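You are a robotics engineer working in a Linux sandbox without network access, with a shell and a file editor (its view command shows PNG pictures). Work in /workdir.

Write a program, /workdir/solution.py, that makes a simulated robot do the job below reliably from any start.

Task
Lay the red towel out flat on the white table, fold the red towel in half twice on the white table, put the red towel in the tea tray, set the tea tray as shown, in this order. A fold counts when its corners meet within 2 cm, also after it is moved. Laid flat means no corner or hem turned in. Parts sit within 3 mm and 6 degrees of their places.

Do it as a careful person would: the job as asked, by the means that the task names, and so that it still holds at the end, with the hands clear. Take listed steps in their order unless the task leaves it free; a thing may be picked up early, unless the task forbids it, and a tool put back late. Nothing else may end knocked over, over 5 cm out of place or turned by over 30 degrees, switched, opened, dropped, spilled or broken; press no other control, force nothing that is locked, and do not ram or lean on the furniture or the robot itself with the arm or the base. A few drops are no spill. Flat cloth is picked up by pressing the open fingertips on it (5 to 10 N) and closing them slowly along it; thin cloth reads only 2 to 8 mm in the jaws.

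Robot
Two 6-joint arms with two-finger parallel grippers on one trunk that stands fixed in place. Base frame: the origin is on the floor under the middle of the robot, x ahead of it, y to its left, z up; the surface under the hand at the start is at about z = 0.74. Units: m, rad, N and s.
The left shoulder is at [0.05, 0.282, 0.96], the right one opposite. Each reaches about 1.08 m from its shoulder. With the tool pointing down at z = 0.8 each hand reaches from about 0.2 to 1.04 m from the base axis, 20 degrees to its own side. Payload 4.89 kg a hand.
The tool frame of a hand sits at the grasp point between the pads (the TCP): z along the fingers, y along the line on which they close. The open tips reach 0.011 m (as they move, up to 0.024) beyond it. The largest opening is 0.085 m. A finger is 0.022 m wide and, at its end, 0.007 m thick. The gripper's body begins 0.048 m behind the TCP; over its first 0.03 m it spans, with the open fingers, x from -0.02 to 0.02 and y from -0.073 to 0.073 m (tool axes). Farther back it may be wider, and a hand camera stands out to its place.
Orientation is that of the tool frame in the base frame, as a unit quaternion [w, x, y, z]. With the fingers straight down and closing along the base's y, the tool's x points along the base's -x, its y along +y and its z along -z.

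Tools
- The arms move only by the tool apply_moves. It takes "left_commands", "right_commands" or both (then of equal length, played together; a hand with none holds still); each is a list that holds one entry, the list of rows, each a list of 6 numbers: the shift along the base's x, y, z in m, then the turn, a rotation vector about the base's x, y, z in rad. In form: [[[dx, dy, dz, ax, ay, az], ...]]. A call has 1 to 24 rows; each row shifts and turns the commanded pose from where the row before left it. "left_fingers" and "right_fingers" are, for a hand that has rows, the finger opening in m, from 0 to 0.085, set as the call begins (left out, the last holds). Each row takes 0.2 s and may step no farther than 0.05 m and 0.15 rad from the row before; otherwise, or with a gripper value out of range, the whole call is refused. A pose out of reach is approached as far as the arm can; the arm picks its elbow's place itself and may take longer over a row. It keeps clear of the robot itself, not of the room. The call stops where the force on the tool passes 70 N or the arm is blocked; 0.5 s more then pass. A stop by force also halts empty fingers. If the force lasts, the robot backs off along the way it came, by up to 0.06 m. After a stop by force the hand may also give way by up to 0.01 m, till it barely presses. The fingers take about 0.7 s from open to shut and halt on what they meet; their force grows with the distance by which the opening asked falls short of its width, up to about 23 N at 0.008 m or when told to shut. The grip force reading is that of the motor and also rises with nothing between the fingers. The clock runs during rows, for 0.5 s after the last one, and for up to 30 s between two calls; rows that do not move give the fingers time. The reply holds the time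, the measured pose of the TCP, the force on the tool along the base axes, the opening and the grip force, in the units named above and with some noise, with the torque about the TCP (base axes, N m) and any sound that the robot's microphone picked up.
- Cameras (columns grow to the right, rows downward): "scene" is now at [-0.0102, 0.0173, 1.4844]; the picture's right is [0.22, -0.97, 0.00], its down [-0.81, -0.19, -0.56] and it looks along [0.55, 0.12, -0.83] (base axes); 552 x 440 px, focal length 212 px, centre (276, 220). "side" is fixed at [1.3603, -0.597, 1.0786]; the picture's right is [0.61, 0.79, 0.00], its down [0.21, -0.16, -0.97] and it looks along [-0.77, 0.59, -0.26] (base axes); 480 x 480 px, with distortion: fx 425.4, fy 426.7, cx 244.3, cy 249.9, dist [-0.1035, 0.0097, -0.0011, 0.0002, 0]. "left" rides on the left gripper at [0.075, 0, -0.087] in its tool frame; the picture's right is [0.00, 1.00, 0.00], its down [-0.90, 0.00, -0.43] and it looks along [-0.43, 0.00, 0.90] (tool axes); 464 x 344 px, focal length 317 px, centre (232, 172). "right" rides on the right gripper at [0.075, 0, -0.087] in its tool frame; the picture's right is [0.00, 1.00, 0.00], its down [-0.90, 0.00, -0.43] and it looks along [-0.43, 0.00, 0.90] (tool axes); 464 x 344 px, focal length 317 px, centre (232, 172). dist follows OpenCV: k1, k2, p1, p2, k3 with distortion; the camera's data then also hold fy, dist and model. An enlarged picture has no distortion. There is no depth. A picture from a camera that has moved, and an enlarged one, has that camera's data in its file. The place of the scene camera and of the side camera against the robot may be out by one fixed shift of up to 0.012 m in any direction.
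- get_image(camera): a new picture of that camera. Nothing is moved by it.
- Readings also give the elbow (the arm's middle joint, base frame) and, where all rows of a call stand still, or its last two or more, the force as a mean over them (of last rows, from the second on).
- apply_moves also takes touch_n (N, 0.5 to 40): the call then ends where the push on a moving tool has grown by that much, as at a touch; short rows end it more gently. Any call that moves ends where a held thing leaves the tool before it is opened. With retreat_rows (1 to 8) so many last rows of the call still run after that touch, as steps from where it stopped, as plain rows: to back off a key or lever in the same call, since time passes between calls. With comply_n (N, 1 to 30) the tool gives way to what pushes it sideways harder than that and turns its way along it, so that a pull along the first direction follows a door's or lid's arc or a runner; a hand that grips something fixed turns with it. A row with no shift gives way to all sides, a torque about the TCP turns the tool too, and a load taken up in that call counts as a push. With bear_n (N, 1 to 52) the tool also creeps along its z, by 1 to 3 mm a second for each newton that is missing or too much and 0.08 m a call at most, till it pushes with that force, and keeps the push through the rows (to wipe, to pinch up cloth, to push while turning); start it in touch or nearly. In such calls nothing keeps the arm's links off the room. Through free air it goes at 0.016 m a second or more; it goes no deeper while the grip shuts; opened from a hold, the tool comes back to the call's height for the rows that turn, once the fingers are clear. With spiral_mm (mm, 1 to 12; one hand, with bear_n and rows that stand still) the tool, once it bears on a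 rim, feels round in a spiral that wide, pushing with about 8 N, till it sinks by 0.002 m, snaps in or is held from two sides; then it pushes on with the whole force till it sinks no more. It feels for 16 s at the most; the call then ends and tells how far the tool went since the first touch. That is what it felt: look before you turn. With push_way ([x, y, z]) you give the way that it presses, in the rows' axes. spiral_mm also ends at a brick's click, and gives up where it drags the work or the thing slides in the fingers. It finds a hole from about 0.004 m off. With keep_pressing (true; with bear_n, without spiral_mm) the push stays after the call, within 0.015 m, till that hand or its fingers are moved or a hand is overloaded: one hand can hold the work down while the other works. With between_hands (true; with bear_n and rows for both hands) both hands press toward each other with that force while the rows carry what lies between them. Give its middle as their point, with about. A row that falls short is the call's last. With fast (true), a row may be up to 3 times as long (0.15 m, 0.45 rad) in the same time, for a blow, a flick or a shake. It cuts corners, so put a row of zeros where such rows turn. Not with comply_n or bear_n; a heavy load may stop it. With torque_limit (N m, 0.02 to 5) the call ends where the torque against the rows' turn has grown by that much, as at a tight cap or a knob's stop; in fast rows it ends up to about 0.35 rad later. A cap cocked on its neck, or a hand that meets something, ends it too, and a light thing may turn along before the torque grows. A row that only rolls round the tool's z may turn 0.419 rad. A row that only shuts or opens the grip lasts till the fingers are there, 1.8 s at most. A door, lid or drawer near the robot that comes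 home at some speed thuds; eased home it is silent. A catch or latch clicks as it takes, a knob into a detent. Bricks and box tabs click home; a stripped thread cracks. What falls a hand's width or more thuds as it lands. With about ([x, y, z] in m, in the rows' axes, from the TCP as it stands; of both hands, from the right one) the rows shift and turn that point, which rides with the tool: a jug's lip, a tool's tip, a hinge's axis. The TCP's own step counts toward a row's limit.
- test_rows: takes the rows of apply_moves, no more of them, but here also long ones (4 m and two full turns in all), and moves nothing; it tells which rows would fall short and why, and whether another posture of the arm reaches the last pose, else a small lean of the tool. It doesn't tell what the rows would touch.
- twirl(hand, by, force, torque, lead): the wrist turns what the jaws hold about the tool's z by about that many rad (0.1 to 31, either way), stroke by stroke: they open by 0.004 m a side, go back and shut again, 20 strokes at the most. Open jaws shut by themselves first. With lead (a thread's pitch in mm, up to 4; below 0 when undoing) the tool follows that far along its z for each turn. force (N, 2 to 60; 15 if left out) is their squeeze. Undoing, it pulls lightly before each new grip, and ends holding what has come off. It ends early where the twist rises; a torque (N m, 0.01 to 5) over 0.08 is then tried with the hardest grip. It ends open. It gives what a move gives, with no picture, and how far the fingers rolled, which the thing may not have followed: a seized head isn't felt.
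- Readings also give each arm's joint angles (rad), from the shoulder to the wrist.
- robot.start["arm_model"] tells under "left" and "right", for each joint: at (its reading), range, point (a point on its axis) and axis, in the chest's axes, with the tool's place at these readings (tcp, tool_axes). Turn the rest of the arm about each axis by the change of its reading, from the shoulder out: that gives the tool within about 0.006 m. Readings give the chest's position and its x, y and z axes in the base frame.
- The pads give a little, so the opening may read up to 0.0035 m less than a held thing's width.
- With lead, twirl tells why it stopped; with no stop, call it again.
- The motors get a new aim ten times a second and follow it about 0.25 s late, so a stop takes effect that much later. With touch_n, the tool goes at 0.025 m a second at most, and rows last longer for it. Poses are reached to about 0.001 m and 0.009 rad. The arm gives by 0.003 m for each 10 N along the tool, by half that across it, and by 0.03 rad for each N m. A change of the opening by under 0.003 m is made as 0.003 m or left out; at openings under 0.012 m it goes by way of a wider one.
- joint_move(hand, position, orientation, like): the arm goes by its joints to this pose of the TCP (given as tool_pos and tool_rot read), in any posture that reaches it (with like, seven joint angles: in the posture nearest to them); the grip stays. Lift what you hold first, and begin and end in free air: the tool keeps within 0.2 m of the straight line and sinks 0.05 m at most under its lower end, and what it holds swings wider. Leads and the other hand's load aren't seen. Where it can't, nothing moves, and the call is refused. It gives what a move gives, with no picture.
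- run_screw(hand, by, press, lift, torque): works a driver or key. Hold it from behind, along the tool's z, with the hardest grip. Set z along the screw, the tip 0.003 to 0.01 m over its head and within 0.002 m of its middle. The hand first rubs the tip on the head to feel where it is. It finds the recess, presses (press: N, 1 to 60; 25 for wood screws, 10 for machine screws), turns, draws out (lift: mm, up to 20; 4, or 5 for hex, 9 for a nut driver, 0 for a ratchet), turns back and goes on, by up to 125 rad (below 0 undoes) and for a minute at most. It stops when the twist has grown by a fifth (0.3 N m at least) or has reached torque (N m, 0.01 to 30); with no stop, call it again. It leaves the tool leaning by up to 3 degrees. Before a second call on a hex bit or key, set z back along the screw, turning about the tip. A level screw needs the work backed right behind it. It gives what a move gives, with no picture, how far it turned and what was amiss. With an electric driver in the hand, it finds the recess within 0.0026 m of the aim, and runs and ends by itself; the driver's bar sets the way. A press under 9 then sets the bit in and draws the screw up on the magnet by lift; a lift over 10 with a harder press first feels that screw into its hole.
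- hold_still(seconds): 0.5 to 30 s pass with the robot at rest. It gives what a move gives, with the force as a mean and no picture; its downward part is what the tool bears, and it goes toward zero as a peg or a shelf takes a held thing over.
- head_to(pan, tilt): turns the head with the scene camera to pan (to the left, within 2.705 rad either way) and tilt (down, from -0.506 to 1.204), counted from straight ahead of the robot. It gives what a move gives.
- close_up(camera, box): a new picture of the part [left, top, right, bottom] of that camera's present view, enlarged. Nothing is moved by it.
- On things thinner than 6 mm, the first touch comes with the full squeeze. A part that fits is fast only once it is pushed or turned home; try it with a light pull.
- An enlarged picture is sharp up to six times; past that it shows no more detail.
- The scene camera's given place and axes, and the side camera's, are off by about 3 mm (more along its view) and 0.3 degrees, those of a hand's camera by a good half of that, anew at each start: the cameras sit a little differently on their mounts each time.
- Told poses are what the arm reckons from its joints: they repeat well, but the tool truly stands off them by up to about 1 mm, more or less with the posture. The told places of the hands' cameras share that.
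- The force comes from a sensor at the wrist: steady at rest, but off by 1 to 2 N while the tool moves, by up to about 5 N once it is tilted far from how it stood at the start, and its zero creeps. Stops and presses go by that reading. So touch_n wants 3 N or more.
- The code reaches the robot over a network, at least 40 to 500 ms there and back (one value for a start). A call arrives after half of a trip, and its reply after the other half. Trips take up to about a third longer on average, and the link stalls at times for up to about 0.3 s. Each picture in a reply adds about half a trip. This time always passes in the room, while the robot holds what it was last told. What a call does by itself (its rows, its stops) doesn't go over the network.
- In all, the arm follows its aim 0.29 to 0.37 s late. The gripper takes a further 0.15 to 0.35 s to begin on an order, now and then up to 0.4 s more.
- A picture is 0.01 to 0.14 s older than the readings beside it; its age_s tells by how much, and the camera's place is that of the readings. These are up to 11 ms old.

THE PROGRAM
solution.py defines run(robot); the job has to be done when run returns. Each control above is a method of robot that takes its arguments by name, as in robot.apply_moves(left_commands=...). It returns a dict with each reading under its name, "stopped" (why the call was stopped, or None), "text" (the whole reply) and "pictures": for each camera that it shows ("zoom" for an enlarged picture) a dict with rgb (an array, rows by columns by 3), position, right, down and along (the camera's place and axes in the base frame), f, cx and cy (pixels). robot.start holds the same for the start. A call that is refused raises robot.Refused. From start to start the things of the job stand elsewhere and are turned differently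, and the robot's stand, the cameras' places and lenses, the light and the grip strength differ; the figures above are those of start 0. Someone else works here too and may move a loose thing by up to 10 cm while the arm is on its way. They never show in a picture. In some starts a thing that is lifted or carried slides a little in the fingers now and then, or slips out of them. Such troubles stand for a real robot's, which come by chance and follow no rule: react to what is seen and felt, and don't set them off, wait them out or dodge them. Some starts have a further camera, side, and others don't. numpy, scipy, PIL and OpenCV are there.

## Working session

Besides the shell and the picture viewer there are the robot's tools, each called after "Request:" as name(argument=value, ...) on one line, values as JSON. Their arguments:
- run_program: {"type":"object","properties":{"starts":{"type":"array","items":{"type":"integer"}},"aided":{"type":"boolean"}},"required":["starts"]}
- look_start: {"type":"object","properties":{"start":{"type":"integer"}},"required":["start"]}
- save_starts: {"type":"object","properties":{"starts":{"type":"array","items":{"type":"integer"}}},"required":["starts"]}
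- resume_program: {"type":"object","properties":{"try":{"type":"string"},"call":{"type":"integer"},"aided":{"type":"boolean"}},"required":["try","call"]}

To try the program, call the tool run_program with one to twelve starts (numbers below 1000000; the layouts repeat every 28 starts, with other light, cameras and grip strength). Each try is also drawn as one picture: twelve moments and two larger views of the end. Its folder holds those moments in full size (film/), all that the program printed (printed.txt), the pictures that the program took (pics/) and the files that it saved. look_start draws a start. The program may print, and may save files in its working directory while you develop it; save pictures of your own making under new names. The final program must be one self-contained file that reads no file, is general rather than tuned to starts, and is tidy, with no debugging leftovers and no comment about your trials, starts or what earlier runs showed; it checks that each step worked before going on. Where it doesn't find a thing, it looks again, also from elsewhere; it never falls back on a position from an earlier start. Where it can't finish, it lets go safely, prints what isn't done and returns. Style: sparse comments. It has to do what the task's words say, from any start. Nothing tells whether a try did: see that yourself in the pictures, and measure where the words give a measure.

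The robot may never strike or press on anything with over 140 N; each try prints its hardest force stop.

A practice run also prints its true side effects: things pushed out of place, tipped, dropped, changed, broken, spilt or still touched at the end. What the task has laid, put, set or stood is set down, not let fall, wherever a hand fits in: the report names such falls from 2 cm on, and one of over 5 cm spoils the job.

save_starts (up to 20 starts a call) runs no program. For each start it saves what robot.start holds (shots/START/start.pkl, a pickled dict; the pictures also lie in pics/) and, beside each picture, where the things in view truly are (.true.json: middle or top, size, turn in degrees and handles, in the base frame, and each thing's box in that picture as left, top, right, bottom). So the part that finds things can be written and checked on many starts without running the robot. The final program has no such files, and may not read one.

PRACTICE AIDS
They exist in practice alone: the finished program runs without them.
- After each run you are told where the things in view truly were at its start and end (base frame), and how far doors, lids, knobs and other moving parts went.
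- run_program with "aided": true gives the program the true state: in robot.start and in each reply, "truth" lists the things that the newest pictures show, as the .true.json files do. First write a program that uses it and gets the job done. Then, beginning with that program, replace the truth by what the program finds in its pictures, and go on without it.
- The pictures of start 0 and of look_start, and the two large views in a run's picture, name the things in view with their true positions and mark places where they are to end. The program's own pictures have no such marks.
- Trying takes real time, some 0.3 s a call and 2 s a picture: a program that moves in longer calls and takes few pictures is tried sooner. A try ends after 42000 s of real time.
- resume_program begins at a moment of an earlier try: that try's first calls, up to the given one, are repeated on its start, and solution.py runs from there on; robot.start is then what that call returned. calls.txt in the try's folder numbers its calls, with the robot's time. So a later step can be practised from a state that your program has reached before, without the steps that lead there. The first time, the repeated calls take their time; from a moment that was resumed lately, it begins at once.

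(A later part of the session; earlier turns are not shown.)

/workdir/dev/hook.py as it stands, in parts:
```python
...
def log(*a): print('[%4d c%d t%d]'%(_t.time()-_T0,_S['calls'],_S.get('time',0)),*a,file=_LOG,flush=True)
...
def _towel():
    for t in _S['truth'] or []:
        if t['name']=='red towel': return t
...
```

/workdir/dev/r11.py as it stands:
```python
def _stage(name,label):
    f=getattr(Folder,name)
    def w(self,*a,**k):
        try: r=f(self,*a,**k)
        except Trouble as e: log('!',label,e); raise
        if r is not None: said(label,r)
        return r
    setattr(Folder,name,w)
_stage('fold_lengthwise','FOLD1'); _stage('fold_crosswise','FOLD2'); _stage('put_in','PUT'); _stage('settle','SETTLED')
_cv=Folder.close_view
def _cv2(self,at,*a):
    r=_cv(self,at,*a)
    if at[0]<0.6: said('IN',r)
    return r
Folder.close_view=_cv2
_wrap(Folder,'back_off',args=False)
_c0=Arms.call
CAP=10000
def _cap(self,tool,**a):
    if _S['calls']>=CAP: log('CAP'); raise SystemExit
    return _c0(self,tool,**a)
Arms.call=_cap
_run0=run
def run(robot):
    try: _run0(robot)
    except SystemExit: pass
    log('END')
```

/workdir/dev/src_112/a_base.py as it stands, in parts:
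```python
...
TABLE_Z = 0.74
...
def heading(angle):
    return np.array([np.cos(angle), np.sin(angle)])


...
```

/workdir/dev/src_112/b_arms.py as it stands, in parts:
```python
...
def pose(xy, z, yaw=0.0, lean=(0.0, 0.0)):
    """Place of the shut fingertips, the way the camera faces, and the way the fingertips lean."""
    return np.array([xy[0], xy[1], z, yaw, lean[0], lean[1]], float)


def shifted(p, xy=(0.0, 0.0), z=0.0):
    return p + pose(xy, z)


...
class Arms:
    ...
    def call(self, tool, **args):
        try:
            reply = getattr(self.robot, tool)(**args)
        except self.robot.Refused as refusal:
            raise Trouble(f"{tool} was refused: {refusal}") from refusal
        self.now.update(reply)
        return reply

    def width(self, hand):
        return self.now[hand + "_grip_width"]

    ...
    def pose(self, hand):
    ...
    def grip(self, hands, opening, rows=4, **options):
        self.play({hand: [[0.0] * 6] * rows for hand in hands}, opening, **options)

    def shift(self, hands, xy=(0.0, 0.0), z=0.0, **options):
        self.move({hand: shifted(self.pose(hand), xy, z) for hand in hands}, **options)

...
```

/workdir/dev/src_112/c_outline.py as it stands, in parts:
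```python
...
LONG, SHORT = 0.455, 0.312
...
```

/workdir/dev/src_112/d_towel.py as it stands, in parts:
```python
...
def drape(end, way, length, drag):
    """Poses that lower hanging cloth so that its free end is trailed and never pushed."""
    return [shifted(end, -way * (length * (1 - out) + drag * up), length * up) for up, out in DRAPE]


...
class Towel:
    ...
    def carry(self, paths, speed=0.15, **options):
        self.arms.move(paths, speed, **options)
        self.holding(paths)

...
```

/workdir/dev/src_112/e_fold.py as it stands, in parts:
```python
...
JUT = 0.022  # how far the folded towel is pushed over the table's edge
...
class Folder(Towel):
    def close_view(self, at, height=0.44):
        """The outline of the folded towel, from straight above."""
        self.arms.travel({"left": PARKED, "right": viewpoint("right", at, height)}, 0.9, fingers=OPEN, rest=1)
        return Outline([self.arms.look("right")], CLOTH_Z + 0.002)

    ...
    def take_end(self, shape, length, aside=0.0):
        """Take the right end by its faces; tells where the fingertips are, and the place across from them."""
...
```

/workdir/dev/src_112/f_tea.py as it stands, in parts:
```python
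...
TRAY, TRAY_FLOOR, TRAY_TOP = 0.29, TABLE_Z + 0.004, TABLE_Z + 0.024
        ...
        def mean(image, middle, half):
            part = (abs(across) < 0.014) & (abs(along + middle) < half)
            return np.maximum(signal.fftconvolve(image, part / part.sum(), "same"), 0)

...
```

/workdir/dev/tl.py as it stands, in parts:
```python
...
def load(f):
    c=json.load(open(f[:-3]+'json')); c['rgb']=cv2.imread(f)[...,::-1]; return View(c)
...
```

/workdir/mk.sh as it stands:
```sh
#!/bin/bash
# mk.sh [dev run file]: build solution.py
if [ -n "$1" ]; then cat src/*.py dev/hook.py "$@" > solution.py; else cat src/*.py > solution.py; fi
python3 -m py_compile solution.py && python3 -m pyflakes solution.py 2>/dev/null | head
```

```bash
cd /workdir && for d in runs/113_*; do echo $d | cut -c15-; grep -h "FOLD\|SETTLED\|\] IN" $d/log.txt | sed 's/^\[[^]]*\] //; s/at \[[^]]*\] //; s/\.0//g' | cut -c1-190; done; for d in runs/113_*; do tail -1 $d/log.txt; done
```

```text
238
FOLD1 sides [150, 454, 155, 449] dents [5, 8, 6, 4] top 0.753 D 457 449 7 13 450 456 (886,194,1) (886,193,8) (880,-256,12) (884,-263,1)
FOLD2 sides [153, 229, 152, 229] dents [0, 1, 2, 1] top 0.756 D 13 9 3 9 10 10 (900,-22,1) (900,-22,4) (891,-20,5) (895,-19,13)
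IN sides [227, 151, 228, 161] dents [1, 1, 3, 11] top 0.761 D 20 4 10 10 14 13 (305,-55,5) (299,-63,5) (295,-65,6) (292,-66,16)
239
FOLD1 sides [154, 455, 155, 454] dents [1, 1, 3, 1] top 0.755 D 454 458 8 5 454 458 (886,195,2) (879,199,2) (883,-259,1) (887,-259,5)
FOLD2 sides [161, 224, 158, 224] dents [6, 3, 2, 1] top 0.759 D 3 8 7 4 4 8 (894,-27,1) (888,-23,1) (893,-28,5) (896,-26,3)
IN sides [226, 148, 223, 163] dents [5, 2, 4, 6] top 0.758 D 6 11 5 3 6 11 (289,-60,6) (290,-65,5) (289,-55,10) (286,-55,8)
240
FOLD1 sides [150, 454, 152, 454] dents [6, 2, 6, 6] top 0.754 D 457 450 8 3 454 453 (886,195,1) (888,191,8) (885,-259,3) (886,-262,1)
FOLD2 sides [152, 224, 148, 227] dents [2, 2, 2, 2] top 0.76 D 7 6 4 3 6 5 (895,-19,1) (897,-22,3) (891,-23,5) (893,-22,7)
IN sides [226, 147, 227, 160] dents [1, 2, 1, 8] top 0.758 D 13 5 9 2 15 4 (299,-58,5) (295,-66,7) (292,-71,8) (292,-69,9)
241
FOLD1 sides [151, 457, 155, 457] dents [2, 1, 5, 2] top 0.751 D 457 456 3 2 457 457 (885,145,1) (888,145,3) (888,-312,3) (887,-312,1)
FOLD2 sides [160, 225, 144, 226] dents [1, 2, 3, 2] top 0.766 D 10 8 3 3 8 10 (896,-76,1) (899,-76,3) (892,-76,8) (891,-78,10)
IN sides [225, 152, 228, 160] dents [0, 1, 2, 7] top 0.762 D 13 2 8 4 9 5 (298,-102,5) (292,-108,7) (292,-108,9) (291,-112,11)
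242
FOLD1 sides [153, 457, 152, 457] dents [2, 2, 5, 1] top 0.752 D 455 456 4 2 454 457 (884,195,1) (888,197,2) (888,-259,2) (886,-260,1)
FOLD2 sides [160, 226, 145, 226] dents [1, 2, 3, 3] top 0.768 D 8 9 5 1 7 11 (891,-22,1) (896,-20,2) (887,-19,6) (886,-20,7)
IN sides [227, 150, 230, 158] dents [1, 5, 2, 6] top 0.761 D 13 4 4 7 7 11 (301,-50,5) (297,-49,6) (294,-52,8) (292,-58,11)
243
FOLD1 sides [157, 456, 156, 453] dents [1, 4, 4, 2] top 0.751 D 454 458 3 3 455 457 (888,191,2) (887,194,1) (886,-264,1) (887,-263,4)
FOLD2 sides [154, 227, 161, 227] dents [4, 0, 1, 3] top 0.756 D 4 4 3 2 4 2 (896,-30,2) (894,-27,1) (894,-27,5) (894,-26,3)
IN sides [229, 151, 227, 166] dents [9, 5, 3, 6] top 0.758 D 10 9 3 3 11 8 (295,-60,6) (298,-58,5) (296,-49,7) (294,-50,5)
244
FOLD1 sides [153, 455, 148, 456] dents [1, 2, 8, 0] top 0.757 D 452 446 18 4 455 443 (882,195,1) (880,186,17) (888,-260,5) (885,-257,3)
FOLD2 sides [153, 222, 158, 229] dents [0, 1, 1, 2] top 0.757 D 14 7 7 4 12 10 (890,-25,1) (895,-25,7) (901,-29,6) (901,-33,7)
IN sides [227, 153, 229, 159] dents [0, 2, 1, 6] top 0.761 D 13 3 9 4 12 4 (295,-49,5) (289,-55,8) (286,-57,9) (289,-59,11)
245
FOLD1 sides [159, 455, 156, 447] dents [1, 8, 4, 1] top 0.76 D 446 457 2 22 456 447 (888,188,5) (886,189,4) (886,-268,1) (878,-258,20)
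FOLD2 sides [162, 230, 164, 231] dents [8, 2, 5, 4] top 0.762 D 13 21 4 21 20 13 (893,-31,2) (892,-27,1) (892,-33,22) (880,-33,4)
IN sides [228, 154, 230, 154] dents [1, 1, 3, 14] top 0.759 D 14 8 4 18 6 15 (290,-60,6) (293,-57,5) (286,-58,10) (299,-71,8)
246
FOLD1 sides [154, 460, 149, 456] dents [2, 4, 2, 2] top 0.752 D 459 452 11 5 460 451 (888,194,1) (885,186,9) (888,-266,2) (883,-265,1)
FOLD2 sides [161, 227, 142, 228] dents [2, 2, 2, 2] top 0.767 D 15 11 7 4 11 13 (895,-26,1) (893,-33,3) (884,-26,5) (881,-28,7)
IN sides [225, 151, 231, 165] dents [1, 1, 3, 10] top 0.768 D 22 5 11 9 14 11 (302,-46,5) (297,-56,6) (292,-56,7) (292,-65,10)
247
FOLD1 sides [155, 456, 152, 449] dents [3, 5, 3, 5] top 0.753 D 450 460 10 3 450 460 (885,186,3) (888,196,1) (885,-264,1) (887,-264,4)
FOLD2 sides [150, 226, 149, 225] dents [0, 1, 1, 1] top 0.757 D 11 6 10 3 9 4 (894,-35,3) (897,-25,1) (892,-26,5) (893,-24,3)
IN sides [226, 148, 226, 167] dents [9, 4, 3, 10] top 0.759 D 15 9 4 3 13 11 (297,-64,7) (295,-61,5) (292,-52,7) (289,-51,5)
248
FOLD1 sides [152, 459, 152, 455] dents [6, 5, 5, 4] top 0.754 D 456 456 4 4 459 453 (886,142,2) (884,139,4) (888,-317,3) (886,-314,1)
FOLD2 sides [158, 225, 149, 228] dents [1, 1, 3, 2] top 0.769 D 18 11 3 5 13 15 (899,-72,1) (898,-75,3) (890,-74,11) (886,-78,12)
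IN sides [226, 152, 228, 164] dents [1, 3, 3, 9] top 0.763 D 20 3 9 8 12 10 (298,-105,5) (294,-113,9) (292,-113,12) (292,-121,16)
249
FOLD1 sides [159, 457, 150, 452] dents [1, 8, 2, 3] top 0.754 D 451 457 6 3 452 456 (884,188,3) (888,193,1) (887,-264,1) (888,-263,4)
FOLD2 sides [153, 229, 158, 228] dents [2, 2, 1, 4] top 0.757 D 8 5 7 2 7 3 (896,-31,3) (899,-24,1) (897,-24,6) (897,-23,4)
IN sides [227, 152, 231, 153] dents [0, 0, 2, 11] top 0.759 D 9 8 7 2 8 9 (300,-51,6) (303,-44,5) (295,-44,8) (294,-44,6)
[1848 c312 t613] END
[1743 c288 t597] END
[2313 c460 t1026] END
[2011 c306 t696] END
[1872 c304 t681] END
[1644 c287 t561] END
[2793 c469 t961] END
[2809 c392 t953] END
[1978 c359 t706] END
[1635 c287 t557] END
[2075 c338 t676] END
[2258 c574 t1067] END
```

```bash
cd /workdir && ls runs/113_start249/pics | sed -n '75,100p' | tr '\n' ' '; sed -n '222,246p' runs/113_start249/calls.txt | cut -c1-160; cat om.sh
```

```text
176_right.json 176_right.png 189_right.json 189_right.png 192_right.json 192_right.png 194_right.json 194_right.png 197_right.json 197_right.png 199_right.json 199_right.png 201_right.json 201_right.png 203_right.json 203_right.png 207_right.json 207_right.png 210_right.json 210_right.png 212_right.json 212_right.png 214_right.json 214_right.png 217_right.json 217_right.png 222 503.8 s get_image
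223 505.7 s apply_moves
224 508.6 s apply_moves
225 508.8 s get_image
226 511.2 s apply_moves
227 513.2 s apply_moves
228 515.0 s apply_moves
229 516.9 s apply_moves
230 518.2 s apply_moves
231 519.7 s apply_moves
232 525.0 s apply_moves
233 525.2 s get_image
234 527.3 s apply_moves
235 527.5 s get_image
236 529.6 s apply_moves
237 529.8 s get_image
238 531.9 s apply_moves
239 532.1 s get_image
240 534.2 s apply_moves
241 534.4 s get_image
242 536.8 s apply_moves
243 537.0 s get_image
244 543.4 s apply_moves
245 546.5 s apply_moves
246 546.7 s get_image
#!/bin/bash
# om.sh cols files... : montage of small outline drawings
python3 - "$@" <<'PY'
import sys,cv2,numpy as np,re
cols=int(sys.argv[1]); ims=[]
for f in sys.argv[2:]:
    im=cv2.imread(f)
    if im.shape[0]>260: s=250/im.shape[0]; im=cv2.resize(im,None,fx=s,fy=s,interpolation=cv2.INTER_AREA)
    b=np.zeros((250,336,3),np.uint8); im=im[:250,:336]; b[:im.shape[0],:im.shape[1]]=im
    cv2.putText(b,re.sub(r'runs/|pics/|start|\.png','',f),(3,244),0,0.45,(0,255,255),1); ims.append(b)
while len(ims)%cols: ims.append(np.zeros_like(ims[0]))
cv2.imwrite('v/m1.png',np.vstack([np.hstack(ims[i:i+cols]) for i in range(0,len(ims),cols)]))
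PY
```

```bash
cd /workdir && ls runs/113_start249/pics/*.png | sed 's/.*\///' | awk -F_ '$1>=220 && $1<=250' | tr '\n' ' '; echo; ls runs/113_start240/pics/*.png | sed 's/.*\///' | awk -F_ '$1>=315 && $1<=345' | tr '\n' ' '
python3 - <<'E'
import cv2,numpy as np
fs=['runs/113_start249/pics/%d_right.png'%k for k in (225,235,237,239)]+['runs/113_start240/pics/%d_right.png'%k for k in (327,340)]
ims=[cv2.imread(f) for f in fs]
ims=[i if i is not None else np.zeros((344,464,3),np.uint8) for i in ims]
cv2.imwrite('v/m1.png',np.vstack([np.hstack(ims[:3]),np.hstack(ims[3:])]))
E
```

```text
227_right.png 229_right.png 231_right.png 235_right.png 244_right.png 246_right.png 250_right.png 
317_right.png 319_right.png 332_right.png 334_right.png 345_right.png [ WARN:0@0.011] global loadsave.cpp:275 findDecoder imread_('runs/113_start249/pics/225_right.png'): can't open/read file: check file path/integrity
[ WARN:0@0.019] global loadsave.cpp:275 findDecoder imread_('runs/113_start249/pics/237_right.png'): can't open/read file: check file path/integrity
[ WARN:0@0.019] global loadsave.cpp:275 findDecoder imread_('runs/113_start249/pics/239_right.png'): can't open/read file: check file path/integrity
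[ WARN:0@0.019] global loadsave.cpp:275 findDecoder imread_('runs/113_start240/pics/327_right.png'): can't open/read file: check file path/integrity
[ WARN:0@0.019] global loadsave.cpp:275 findDecoder imread_('runs/113_start240/pics/340_right.png'): can't open/read file: check file path/integrity
```

View /workdir/v/m1.png

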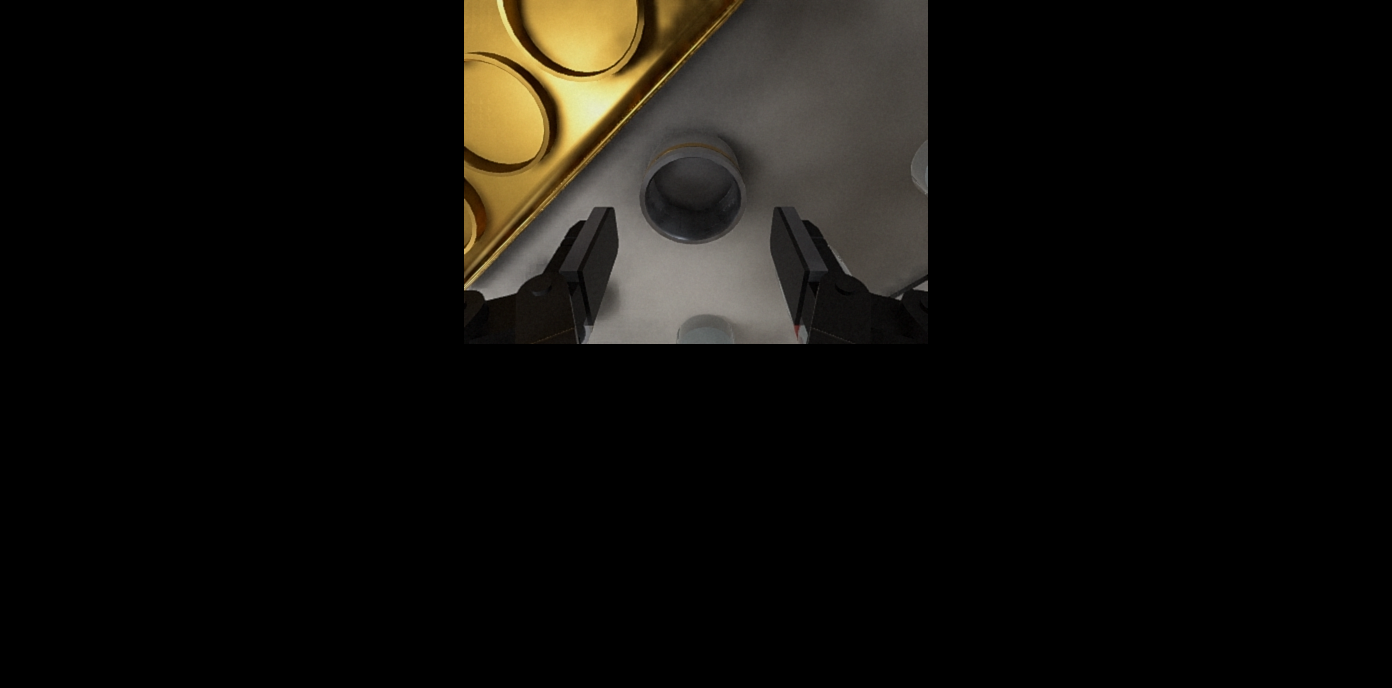

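```bash
cd /workdir && ls runs/113_start249/pics/*.png | sed 's/.*\///;s/_right.png//' | awk '$1+0>=220' | tr '\n' ' '; echo; ls runs/113_start240/pics/*.png | sed 's/.*\///;s/_right.png//' | awk '$1+0>=250' | tr '\n' ' '; cat runs/113_start249/pics/244_right.json; ls runs/113_start249/film
```

```text
227 229 231 235 244 246 250 259 261 263 267 275 277 279 281 283 286 289 291 293 295 297 299 301 303 307 309 311 313 315 317 319 321 327 329 331 333 335 337 340 342 344 346 348 351 353 355 358 360 362 364 366 368 370 372 378 380 382 384 386 388 391 393 395 397 400 402 404 406 409 411 413 415 417 419 421 423 429 431 433 435 437 439 442 444 446 448 450 452 455 457 460 462 464 466 468 470 472 474 480 482 484 486 488 490 493 495 497 499 501 503 505 507 511 513 515 517 519 521 523 525 530 532 534 536 538 540 544 546 548 550 552 554 556 558 561 563 565 567 569 571 573 575 581 583 585 587 589 591 594 596 598 600 602 604 606 608 612 614 616 618 620 622 624 626 
254 256 258 261 271 273 275 278 288 290 292 294 303 305 307 309 311 313 317 319 332 334 345 347 349 358 360 362 364 373 375 377 379 381 383 386 389 397 399 401 403 405 407 411 413 421 423 425 427 429 431 435 437 445 447 449 451 453 455 459 461 469 471 473 475 477 479 483 485 493 495 497 499 501 503 507 509 {"position": [0.2804, 0.0052, 0.9613], "right": [-0.0032, 1.0, 0.0013], "down": [0.9051, 0.0023, 0.4252], "along": [0.4252, 0.0026, -0.9051], "f": 317.3, "cx": 232.0, "cy": 172.0, "age_s": 0.017}00_0s.png
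01_39s.png
02_81s.png
03_126s.png
04_178s.png
05_254s.png
06_325s.png
07_457s.png
08_636s.png
09_795s.png
10_933s.png
11_1068s.png
```

```bash
cd /workdir && cat > dev/pm.py <<'E'
import cv2,numpy as np,sys
ims=[]
for a in sys.argv[1:]:
    d,ks=a.split(':')
    for k in ks.split(','):
        im=cv2.imread('runs/%s/pics/%03d_right.png'%(d,int(k)))
        if im is None: im=np.zeros((344,464,3),np.uint8)
        im=cv2.resize(im,(464,344)); cv2.putText(im,k,(4,16),0,0.5,(0,255,255),1); ims.append(im)
while len(ims)%3: ims.append(np.zeros_like(ims[0]))
cv2.imwrite('v/m1.png',np.vstack([np.hstack(ims[i:i+3]) for i in range(0,len(ims),3)]))
E
python3 dev/pm.py 113_start249:277,279,281 113_start240:399,401,413
```

```text
(no output)
```

View /workdir/v/m1.png

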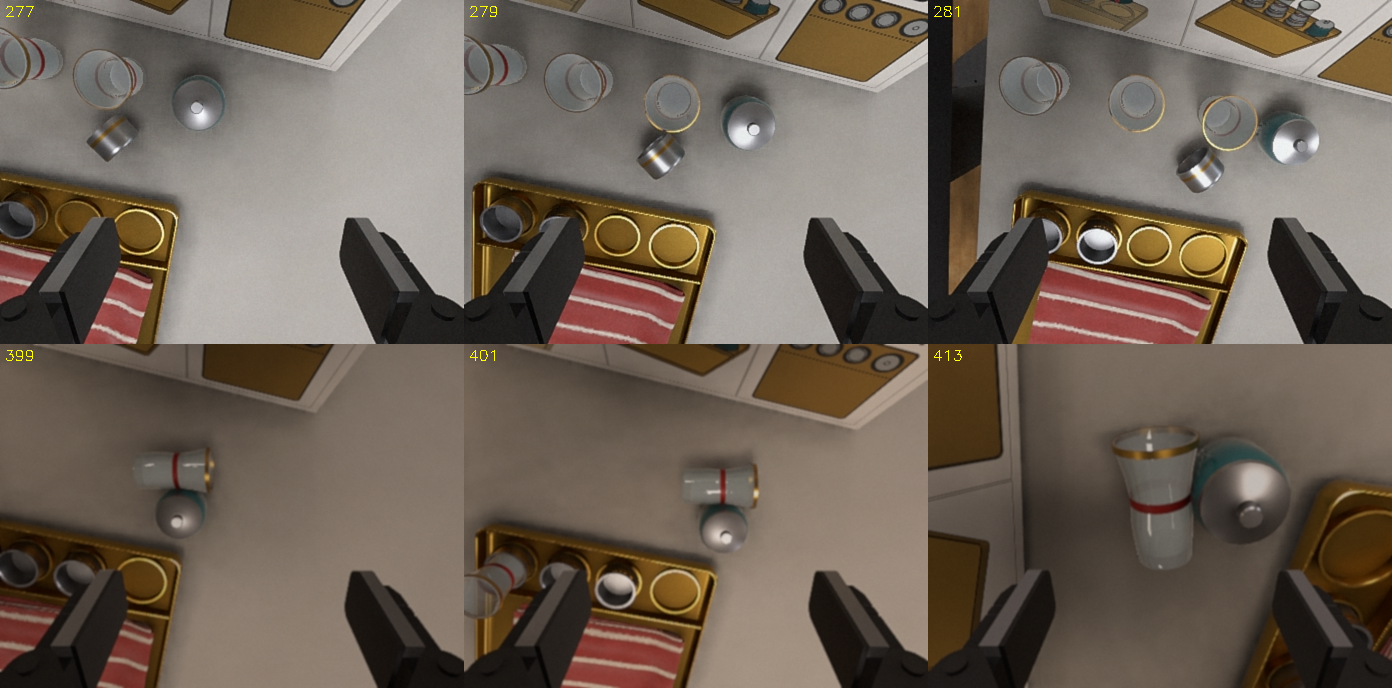

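```bash
cd /workdir && python3 - <<'E'
import glob,re
n=0;ns=0
for f in sorted(glob.glob('runs/*/log.txt')):
    L=open(f).read().split('\n')
    if not any('< pick' in l for l in L): continue
    n+=1; out=[]
    for i,l in enumerate(L):
        if ('! bring' in l or '! stand_up' in l) and ('left the tool' in l or 'not in the fingers' in l):
            k=[m for m in L[:i] if '] pin ' in m][-1].split('pin ')[1].split(' (')[0]
            t=[m for m in L[i:] if 'TEA tray' in m]
            r=re.search(r'row (\d+)',l)
            out.append('%s row%s -> %s %s'%(k,r and r[1],t and re.search(r' ([ghs]+) \[',t[0])[1], t and t[0][-26:]))
    if out: ns+=1; print(f[5:-8],out)
print(n,ns)
E
grep -h "holder\|shaker\|glass" -A0 shots/0/pics/*right*.true.json 2>/dev/null | head -0; python3 - <<'E'
import json,glob
f=glob.glob('/workdir/shots/*/pics/*scene*.true.json')[0]
d=json.load(open(f)); d=d if isinstance(d,list) else d.get('things',d)
s=set()
for t in d:
    if t['name'] not in s and any(k in t['name'] for k in ('holder','shaker','glass')): s.add(t['name']); print(t)
E
```

```text
060_start116 ['tea glass rowNone -> gggshh 5, 0.84, 0.79, 0.94, 0.93]']
060_start118 ['tea glass row6 -> ggsh 7, 0.85, 0.84, 0.79, 0.86]']
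060_start122 ['tea glass row5 -> ggshh 87, 0.82, 0.8, 0.94, 0.94]']
088_start190 ['tea glass row6 -> gggsh 0.79, 0.89] tray 0.41 None']
088_start191 ['glass holder row6 -> gggshhh 0.88, 0.82] tray 0.47 None']
088_start195 ['glass holder row5 -> gggshhh 0.88, 0.81] tray 0.56 None']
096_start199 ['glass holder row7 -> gggshhh 0.82, 0.81] tray 0.56 None']
099_start218 ['glass holder row5 -> gggshhh 0.92, 0.87] tray 0.52 None']
099_start222 ['glass holder row6 -> gggshhh 0.83, 0.81] tray 0.48 None']
104_start226 ['glass holder row6 -> gggshhh 0.93, 0.85] tray 0.47 None']
104_start229 ['glass holder row5 -> gggshhh  0.84, 0.8] tray 0.47 None']
113_start240 ['tea glass row5 -> ggshhh 0.44 [[0.275, 0.2], 1.858]', 'tea glass row5 -> gshh 2 [[0.518, 0.156], 0.2584]']
113_start249 ['glass holder row5 -> gggshh 0.93, 0.93] tray 0.53 None']
80 13
{'name': 'glass holder', 'centre': [0.258, 0.108, 0.755], 'size': [0.048, 0.048, 0.03], 'yaw': 6.0, 'tilt': 0, 'foot_top_z': [0.74, 0.77], 'box': [262, 267, 277, 285]}
{'name': 'gold-rimmed tea glass', 'centre': [0.267, 0.186, 0.78], 'size': [0.05, 0.048, 0.08], 'yaw': 19.0, 'tilt': 0, 'foot_top_z': [0.74, 0.82], 'box': [237, 252, 254, 275]}
{'name': 'sugar shaker', 'centre': [0.633, 0.188, 0.772], 'size': [0.056, 0.056, 0.064], 'yaw': 1.0, 'tilt': 0, 'foot_top_z': [0.74, 0.804], 'box': [266, 176, 280, 194]}
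```

```bash
cd /workdir && cat > dev/ly.py <<'E'
import glob,re,sys,numpy as np
def cs(l): return np.array([list(map(int,m)) for m in re.findall(r'\((-?\d+),(-?\d+),(-?\d+)\)',l)],float)
rows={}
for pat in sys.argv[1:]:
  for f in sorted(glob.glob('runs/'+pat+'/log.txt')):
    L=open(f).read().split('\n')
    F2=[l for l in L if '] FOLD2' in l]; S=[l for l in L if '] SETTLED' in l]; I=[l for l in L if '] IN ' in l]
    k1=[i for i,l in enumerate(L) if '] FOLD1' in l]
    if not(F2 and I and k1) or not len(cs(I[-1])): continue
    fl=[l for l in L[:k1[-1]] if 'TRUE' in l and float(l.split('open ')[-1])>0.85]
    if not fl: continue
    c=np.array(eval(re.search(r'TRUE (\[\[.*\]\])',fl[-1])[1]))
    m=c.mean(0); q=lambda sx,sy:[i for i in range(4) if (c[i,0]>m[0])==sx and (c[i,1]>m[1])==sy][0]
    o=[q(False,True),q(True,True),q(True,False),q(False,False)]
    ch='A' if o[0] in (0,2) else 'B'
    a=cs(F2[-1])[o]; b=cs(I[-1])[o]; f1=cs(L[k1[-1]])[o]
    a2=np.c_[a[:,0],a[:,1]]; b2=np.c_[b[:,1],-b[:,0]]
    a2-=a2.mean(0); b2-=b2.mean(0)
    D=lambda c:np.linalg.norm(c[:,None]-c[None],axis=2).max()
    r=np.r_[a2[:,0],a2[:,1],b2[:,0],b2[:,1],b[:,2],D(a),D(b)]
    rows.setdefault(ch,[]).append((f[5:-8]+('S' if S else ' '),r))
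fm=lambda r:' | '.join(' '.join('%3d'%round(x) for x in r[i:i+4]) for i in range(0,22,4))
print('layers bottom..top:   F2 across | F2 along | IN across | IN along | z | D')
for ch,v in rows.items():
    for n,r in v: print(ch,'%-14s'%n,fm(r))
    R=np.array([r for _,r in v]); print(ch,'%-14s'%'mean',fm(R.mean(0))); print(ch,'%-14s'%'sd',fm(R.std(0)))
E
python3 dev/ly.py '099*' '104*' '113*'
```

```text
layers bottom..top:   F2 across | F2 along | IN across | IN along | z | D
A 099_start211     0   2  -1  -1 |  -1   1  -1   1 |   5  -2   1  -3 |  -6   3   1   3 |   5   9  10  13 |   8  14
A 099_start220S    5  -2   0  -3 |   5  -6   0   1 |  13 -10  -1  -2 |  -3  -8   7   5 |   5  11  12  14 |  21  24
A 104_start229S   -1   3   1  -2 |   0  -1   3  -1 |   6  -2   1  -4 |  -9   2   4   2 |   8   7   9  10 |   5  15
A 104_start230S   -3   6  -1  -1 |   5   0  -2  -4 |  10  -3 -12   6 |  -5   6  13 -13 |   8  15  12  11 |  13  32
A 104_start232S   -2   1   0   1 |   2  -4   2   0 |   2  -6   2   2 |  -8   1   4   2 |   5   5   5  12 |   9  13
A 104_start236S   -2   6  -2  -3 |   3  -4   2   0 |   2   0   2  -2 |  -6   2   4   2 |   5   7   9  10 |  11  11
A 113_start238     4   4  -6  -2 |  -1  -1   1   2 |   7  -1  -3  -4 |  -7  -1   3   6 |   5   5   6  16 |  13  20
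A 113_start240     1   3  -3  -1 |   2   0  -2   0 |   8   0  -5  -3 |  -4   0   2   2 |   5   7   8   9 |   7  15
A 113_start241     2   4  -2  -4 |   0   0   0  -2 |   6   0   0  -4 |  -5   1   1   2 |   5   7   9  11 |  11  14
A 113_start242     1   6  -3  -4 |  -2   0   1   0 |   2   3   0  -6 |  -5  -1   2   4 |   5   6   8  11 |  11  13
A 113_start244    -7  -2   4   4 |   3   3  -1  -5 |   6   0  -2  -4 |  -5   1   4   1 |   5   8   9  11 |  15  13
A 113_start246     7   5  -4  -7 |   2  -5   2   0 |  10   0   0  -9 |  -6  -1   4   4 |   5   6   7  10 |  15  22
A 113_start248     6   5  -3  -7 |   3   0   1  -3 |   8   0   0  -8 |  -4   0   2   2 |   5   9  12  16 |  18  20
A mean             1   3  -2  -2 |   2  -1   1  -1 |   6  -2  -1  -3 |  -6   0   4   2 |   5   8   9  12 |  12  17
A sd               4   3   2   3 |   2   2   1   2 |   3   3   4   4 |   2   3   3   4 |   1   3   2   2 |   4   6
B 099_start212S  -28  10   8   8 |   5  -2   0  -4 | -16   4   7   4 |  -4   2   2   0 |   5   5   7  15 |  39  24
B 099_start213     1   2  -1  -1 |   4   0  -3   0 |  -5  -3   3   4 |  -1   0   1   0 |   5   6   8  10 |  10  10
B 099_start214     2   2  -2  -2 |   2   2  -4   0 |  -1   1   0   1 |  -5   2   1   2 |   5   7  13  15 |  11  12
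B 099_start215     3   2  -3  -3 |   3  -2  -1   0 | -10  -2   5   7 |   0   0   0   0 |   5   6   9  11 |  10  18
B 099_start216S   -5   2   0   2 |   2  -4   2   0 |  -2  -1   1   3 |  -6  -1   5   3 |   5   6   8  11 |  12  12
B 099_start217    -1  -2   2   2 |   2   1  -4   2 |  -1  -4   2   4 |  -4   0   0   4 |   5   6   7   9 |   9  10
B 099_start218     0   1   0  -1 |   4   0  -2  -2 |  -6   0   2   4 |  -2   0   2   0 |   5   6   8  10 |   9  11
B 099_start219S   -2  -1   1   2 |   3  -2  -1  -1 |   0  -2   1   1 |  -4   0   3   2 |   5   6  12  13 |  11  10
B 099_start221    -3  -2   4   2 |   5   6  -7  -4 |   2  -1   0  -1 |  -4   2   2   0 |   5   5   9  10 |  15   7
B 099_start222     0   0   0   0 |   1   0  -3   1 |  -2  -2   2   2 |  -4   0   1   3 |   5   6   8   9 |   6   9
B 104_start225     0   1  -1   0 |   4   2  -3  -2 |   0   0   0   0 |  -2   1   1   0 |   5   6   8  10 |   8   5
B 104_start226     0  -3   0   2 |   3   0  -4   0 |  -1  -5   3   4 |  -2   0   0   2 |   5   6   6  12 |  13  11
B 104_start227    -1   0   0   1 |   3  -1  -2  -1 |  -6  -4   3   6 |  -2   0   0   0 |   5   6   9  11 |   7  14
B 104_start228     3   3  -8   1 |   6   4  -7  -4 |   1  -1  -2   2 |  -4   2   2   0 |   5   5   7  12 |  17   8
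B 104_start234S   -1   1   0   0 |   4   0  -4   0 |  -6  -2   4   4 |  -5   1   1   3 |   5   6   8  10 |   8  14
B 104_start235     0   0   0   1 |   0   0  -2   2 |  -2  -3   0   5 |  -4   1   3   1 |   5   6   9   9 |   5   9
B 104_start237    -6   2   2   1 |   5  -2  -1  -3 |   0  -2   0   2 |  -4   2   2  -2 |   5   7   9   9 |  12   7
B 113_start239    -5   1   3   0 |   3  -1   0  -2 |  -6  -1   4   4 |  -2   0   2   0 |   5   6   8  10 |   9  11
B 113_start243     0   2   0   0 |   0  -2   2   0 |  -4  -6   4   5 |  -2   1   2   0 |   5   6   5   7 |   5  11
B 113_start245     3   4  -9   3 |   4   0  -2  -2 |   4   2 -10   4 |  -1   2  -7   6 |   5   6   8  10 |  22  18
B 113_start247     3   0  -1  -2 |   2  -8   4   2 |  -4  -7   6   5 |  -2  -4   4   1 |   5   7   5   7 |  11  15
B 113_start249     2  -1   0   0 |   2  -6   2   2 |   2  -5   2   2 |  -5  -2   4   3 |   5   6   6   8 |   8   9
B mean            -2   1   0   1 |   3  -1  -2  -1 |  -3  -2   2   3 |  -3   0   1   1 |   5   6   8  10 |  12  12
B sd               6   3   3   2 |   2   3   3   2 |   4   3   3   2 |   2   1   2   2 |   0   1   2   2 |   7   4
```

```bash
cd /workdir && for s in 238 246 248 243; do ls runs/113_start$s/o_* | tail -8 | tr '\n' ' '; echo; done; ./om.sh 4 $(for s in 238 246 248 243; do ls runs/113_start$s/o_* | tail -7 | sed -n '1p;3p;6p;7p'; done)
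```

```text
runs/113_start238/o_017_3.png runs/113_start238/o_018_1.png runs/113_start238/o_019_1.png runs/113_start238/o_020_1.png runs/113_start238/o_021_1.png runs/113_start238/o_022_1.png runs/113_start238/o_023_1.png runs/113_start238/o_024_1.png 
runs/113_start246/o_017_1.png runs/113_start246/o_018_3.png runs/113_start246/o_019_1.png runs/113_start246/o_020_1.png runs/113_start246/o_021_1.png runs/113_start246/o_022_1.png runs/113_start246/o_023_1.png runs/113_start246/o_024_1.png 
runs/113_start248/o_015_1.png runs/113_start248/o_016_3.png runs/113_start248/o_017_1.png runs/113_start248/o_018_1.png runs/113_start248/o_019_1.png runs/113_start248/o_020_1.png runs/113_start248/o_021_1.png runs/113_start248/o_022_1.png 
runs/113_start243/o_012_1.png runs/113_start243/o_013_3.png runs/113_start243/o_014_1.png runs/113_start243/o_015_1.png runs/113_start243/o_016_1.png runs/113_start243/o_017_1.png runs/113_start243/o_018_1.png runs/113_start243/o_019_1.png 
```

View /workdir/v/m1.png

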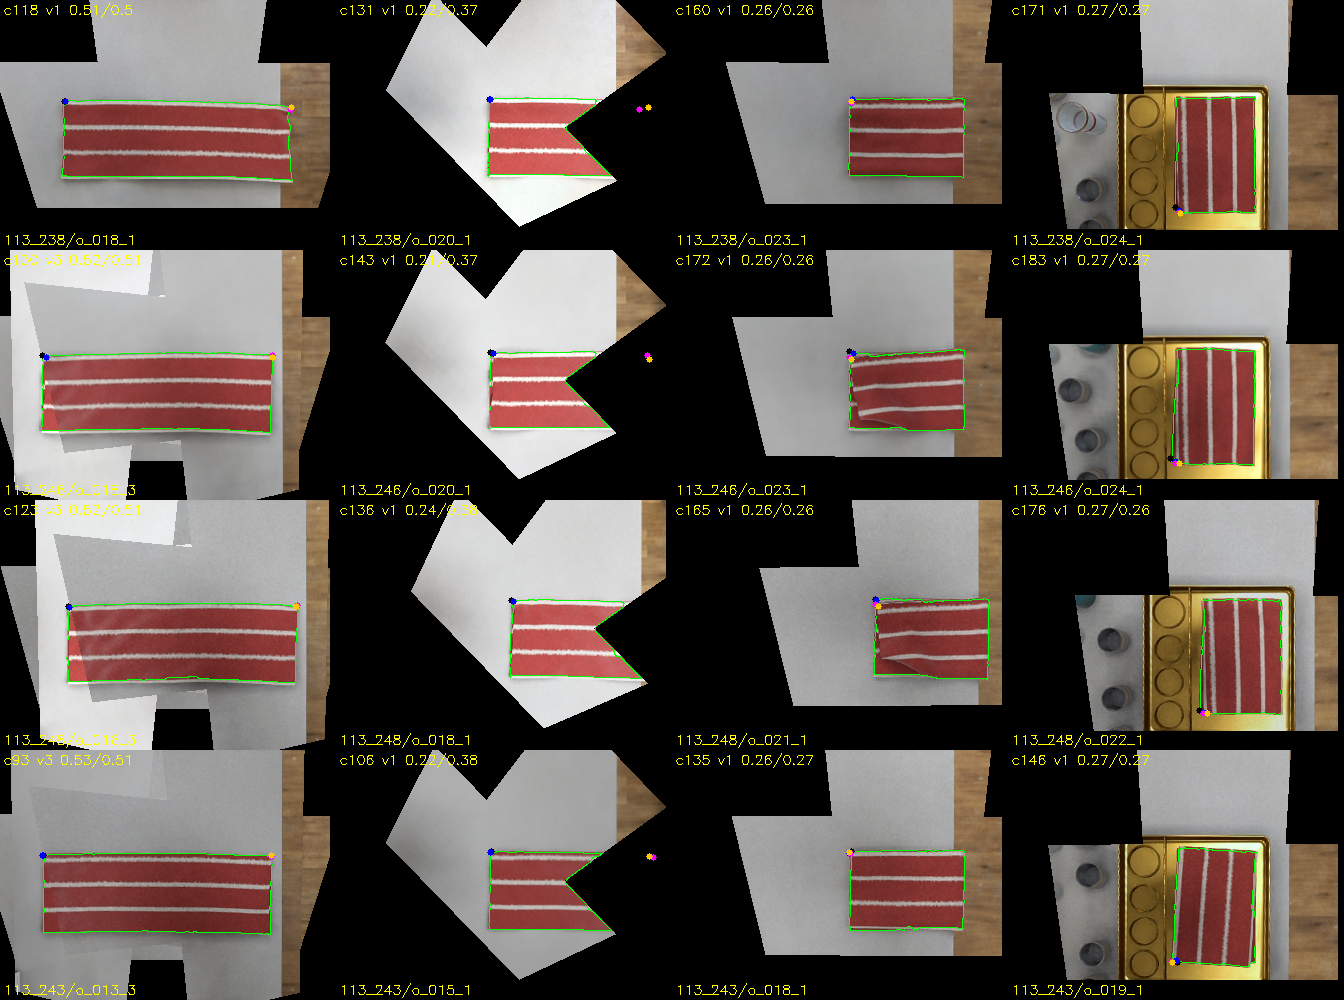

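```bash
cd /workdir && for s in 246 243 238 248; do grep "FOLD\|\] IN\|TEA" runs/113_start$s/log.txt | head -4 | cut -c1-60; done
cat > dev/r20.py <<'E'
P=dict(aside=0.0,drag=0.07,tilt=0.7,open=0.022,out=(0.05,0.055),low=0.014)
def L(t,label,o,axes):
    t.arms.call('get_image',camera='scene'); w=_towel(); c=np.array(w['own_corners'])[o]*1000
    d=c-c.mean(0); D=np.linalg.norm(c[:,None]-c[None],axis=2).max()
    print('%-8s'%label,' | '.join(' '.join('%3d'%round(x) for x in d@a) for a in np.array(axes)),'| D %d'%D,'at',c.mean(0).round(),'w',t.arms.width('right'))
def run(robot):
    arms=Arms(robot); t=Folder(arms); t.edge=EDGE; t.mid=t.edge+LONG/2+0.022
    print(P)
    shape=t.close_view(np.array([0.81,EDGE+0.14]))
    L(t,'F2',ORD,[(1,0,0),(0,1,0),(0,0,1)])
    x=t.take_end(shape,LONG/2,P['aside'])[0][0]
    L(t,'taken',ORD,[(1,0,0),(0,1,0),(0,0,1)])
    t.carry({"right": [pose((x, t.edge + out), TABLE_Z + up, 0.0, (0, lean)) for out, up, lean in
                              ((0.0, 0.03, 1.3), (0.03, 0.1, 1.0), (0.09, 0.17, 0.5), (0.14, 0.26, 0.0))]}, 0.12)
    L(t,'hung',ORD,[(1,0,0),(0,0,-1),(0,1,0)])
    floor=TRAY_FLOOR+0.002; middle=np.array([0.403,EDGE+0.143]); angle=0.0
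    length, way = LONG / 2 - JUT, heading(angle)
    top = floor + length + 0.05
    path = drape(pose(middle + (LONG / 4 - JUT) * way+P['aside']*Y, floor + P['low'], angle + np.pi / 2), way, length, P['drag'])
    t.carry({"right": shifted(path[0], z=top - path[0][2])}, 0.15, rest=4)
    L(t,'over',ORD,[(0,1,0),(0,0,-1),(-1,0,0)])
    ps=[p + pose((0, 0), 0, lean=-tilt * way) for p, tilt in zip(path, np.linspace(0.0, P['tilt'], len(path)))]
    A=[(0,1,0),(-1,0,0),(0,0,1)]
    t.carry({"right": ps[:5]}, 0.1); L(t,'half',ORD,A)
    t.carry({"right": ps[5:]}, 0.1); L(t,'down',ORD,A)
    arms.grip(["right"], P['open'], 3); L(t,'open',ORD,A)
    arms.shift(["right"], P['out'][0] * way, P['out'][1], speed=0.08); L(t,'out',ORD,A)
    t.close_view(middle)
E
cat > dev/x.py <<'E'
EDGE=-0.281; ORD=[0,1,2,3]
E
./mk.sh dev/r11.py dev/r20.py dev/x.py
```

```text
[1290 c130 t302] FOLD1 at [0.741, -0.261] sides [154.0, 460.
[1457 c150 t349] FOLD2 at [0.738, -0.254] sides [161.0, 227.
[1480 c163 t366] TEA tray [0.396, -0.094] 0.000 gggshhh [0.8
[1670 c183 t422] IN at [0.292, -0.211] sides [225.0, 151.0, 
[ 988 c93 t213] FOLD1 at [0.734, -0.261] sides [157.0, 456.0
[1158 c113 t260] FOLD2 at [0.744, -0.251] sides [154.0, 227.
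[1180 c126 t277] TEA tray [0.396, -0.092] 0.000 gggshhh [0.8
[1386 c146 t333] IN at [0.286, -0.215] sides [229.0, 151.0, 
[1185 c111 t253] FOLD1 at [0.742, -0.258] sides [150.0, 454.
[1393 c138 t314] FOLD2 at [0.745, -0.244] sides [153.0, 229.
[1416 c151 t331] TEA tray [0.396, -0.093] 0.000 gggshhh [0.8
[1604 c171 t386] IN at [0.296, -0.215] sides [227.0, 151.0, 
[1442 c123 t286] FOLD1 at [0.74, -0.311] sides [152.0, 459.0
[1601 c143 t335] FOLD2 at [0.739, -0.297] sides [158.0, 225.
[1623 c156 t352] TEA tray [0.394, -0.145] -0.020 gggshhh [0.
[1795 c176 t409] IN at [0.294, -0.267] sides [226.0, 152.0, 
```

Request:
resume_program(try="113_start246", call=172, aided=true)

```text
start 246: the program ran to its end; ended at 427 s after 22 calls; force stops 0; side effects: none; picture: runs/114_start246/film.png
truly, at the start (base frame, m): red towel middle [0.93, -0.049, 0.768], its own corners [[0.955, -0.044, 0.741], [1.036, -0.049, 0.741], [0.87, -0.022, 0.755], [0.772, -0.105, 0.743]], 17% lying open; white table top [0.87, 0.085, 0.74], turned 0.0 degrees; tea tray top [0.395, -0.138, 0.744], turned 0.0 degrees; glass holder middle [0.264, 0.103, 0.755], turned -176.0 degrees; gold-rimmed tea glass middle [0.271, 0.193, 0.78], turned 71.0 degrees; glass holder middle [0.343, 0.104, 0.755], turned -116.0 degrees; gold-rimmed tea glass middle [0.366, 0.184, 0.78], turned 11.0 degrees; glass holder middle [0.437, 0.134, 0.755], turned 6.0 degrees; gold-rimmed tea glass middle [0.51, 0.191, 0.78], turned -180.0 degrees; sugar shaker middle [0.537, 0.097, 0.772], turned 6.0 degrees; hex nut middle [0.686, 0.508, 0.809], turned 93.0 degrees; hex nut middle [0.686, 0.545, 0.809], turned 92.0 degrees; tea tray middle [0.395, -0.095, 0.752], turned 0.0 degrees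; fixings tray middle [0.66, 0.57, 0.82], turned 90.0 degrees; hex nut middle [0.641, 0.582, 0.809], turned 91.0 degrees; tea tray leaflet middle [0.44, 0.344, 0.873], turned 0.0 degrees
truly, at the end (base frame, m): red towel middle [0.405, -0.135, 0.748], its own corners [[0.303, -0.049, 0.745], [0.298, -0.061, 0.746], [0.292, -0.062, 0.747], [0.292, -0.069, 0.75]], 27% lying open; white table top [0.87, 0.085, 0.74], turned 0.0 degrees; tea tray top [0.395, -0.138, 0.744], turned 0.0 degrees; glass holder middle [0.264, 0.103, 0.755], turned -176.0 degrees; gold-rimmed tea glass middle [0.271, 0.193, 0.78], turned 71.0 degrees; glass holder middle [0.343, 0.104, 0.755], turned -116.0 degrees; gold-rimmed tea glass middle [0.366, 0.184, 0.78], turned 11.0 degrees; glass holder middle [0.437, 0.134, 0.755], turned 6.0 degrees; gold-rimmed tea glass middle [0.51, 0.191, 0.78], turned -180.0 degrees; sugar shaker middle [0.537, 0.097, 0.772], turned 6.0 degrees; tea tray leaflet middle [0.44, 0.344, 0.873], turned 0.0 degrees; tea tray middle [0.395, -0.095, 0.752], turned 0.0 degrees; button press lever middle [0.375, 0.582, 1.125], turned to -0.0 degrees (shut 0.0, open 80.0); hex nut middle [0.686, 0.508, 0.809], turned 93.0 degrees; hex nut middle [0.686, 0.545, 0.809], turned 92.0 degrees; upholstery button middle [0.52, 0.545, 0.806], turned 90.0 degrees
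truly, parts that move: button press lever turns from 0 (shut) to 80 (open) degrees: -0 at the start, -0 to -0 on the way, -0 at the end; button press ram slides from 0 (shut) to 42 (open) mm: 0 at the start, 0 to 0 on the way, 0 at the end
{'aside': 0.0, 'drag': 0.07, 'tilt': 0.7, 'open': 0.022, 'out': (0.05, 0.055), 'low': 0.014}
F2         7   4  -4  -7 |   2  -5   2   0 |  -3  -1   0   3 | D 15 at [888. -79. 744.] w 0.0853
taken      6   4  -4  -7 |   3  -4   2   0 |  -3  -1   0   3 | D 14 at [888. -83. 744.] w 0.0071
hung       3   4  -2  -6 |  -2  -2   4   0 | -21   2   4  15 | D 37 at [ 885. -154.  794.] w 0.0043
over       5   2  -3  -5 |  -2  -2   4   0 | -24   0   2  20 | D 45 at [224. -73. 794.] w 0.004
half      11   0  -2  -9 |  -8  -2   4   4 |  -2  -1   0   3 | D 23 at [284. -57. 747.] w 0.004
down      11  -1  -2  -9 |  -6  -2   4   4 |  -2  -1   0   3 | D 22 at [296. -60. 747.] w 0.004
open      11  -1  -2  -9 |  -7  -2   4   4 |  -2  -1   0   3 | D 23 at [296. -60. 747.] w 0.022
out       11  -1  -2  -9 |  -7  -2   4   4 |  -2  -1   0   3 | D 23 at [296. -60. 747.] w 0.022
```

```bash
cd /workdir && cat > dev/x.py <<'E'
EDGE=-0.281; ORD=[0,1,2,3]; P['aside']=0.025
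E
./mk.sh dev/r11.py dev/r20.py dev/x.py
```

```text
(no output)
```

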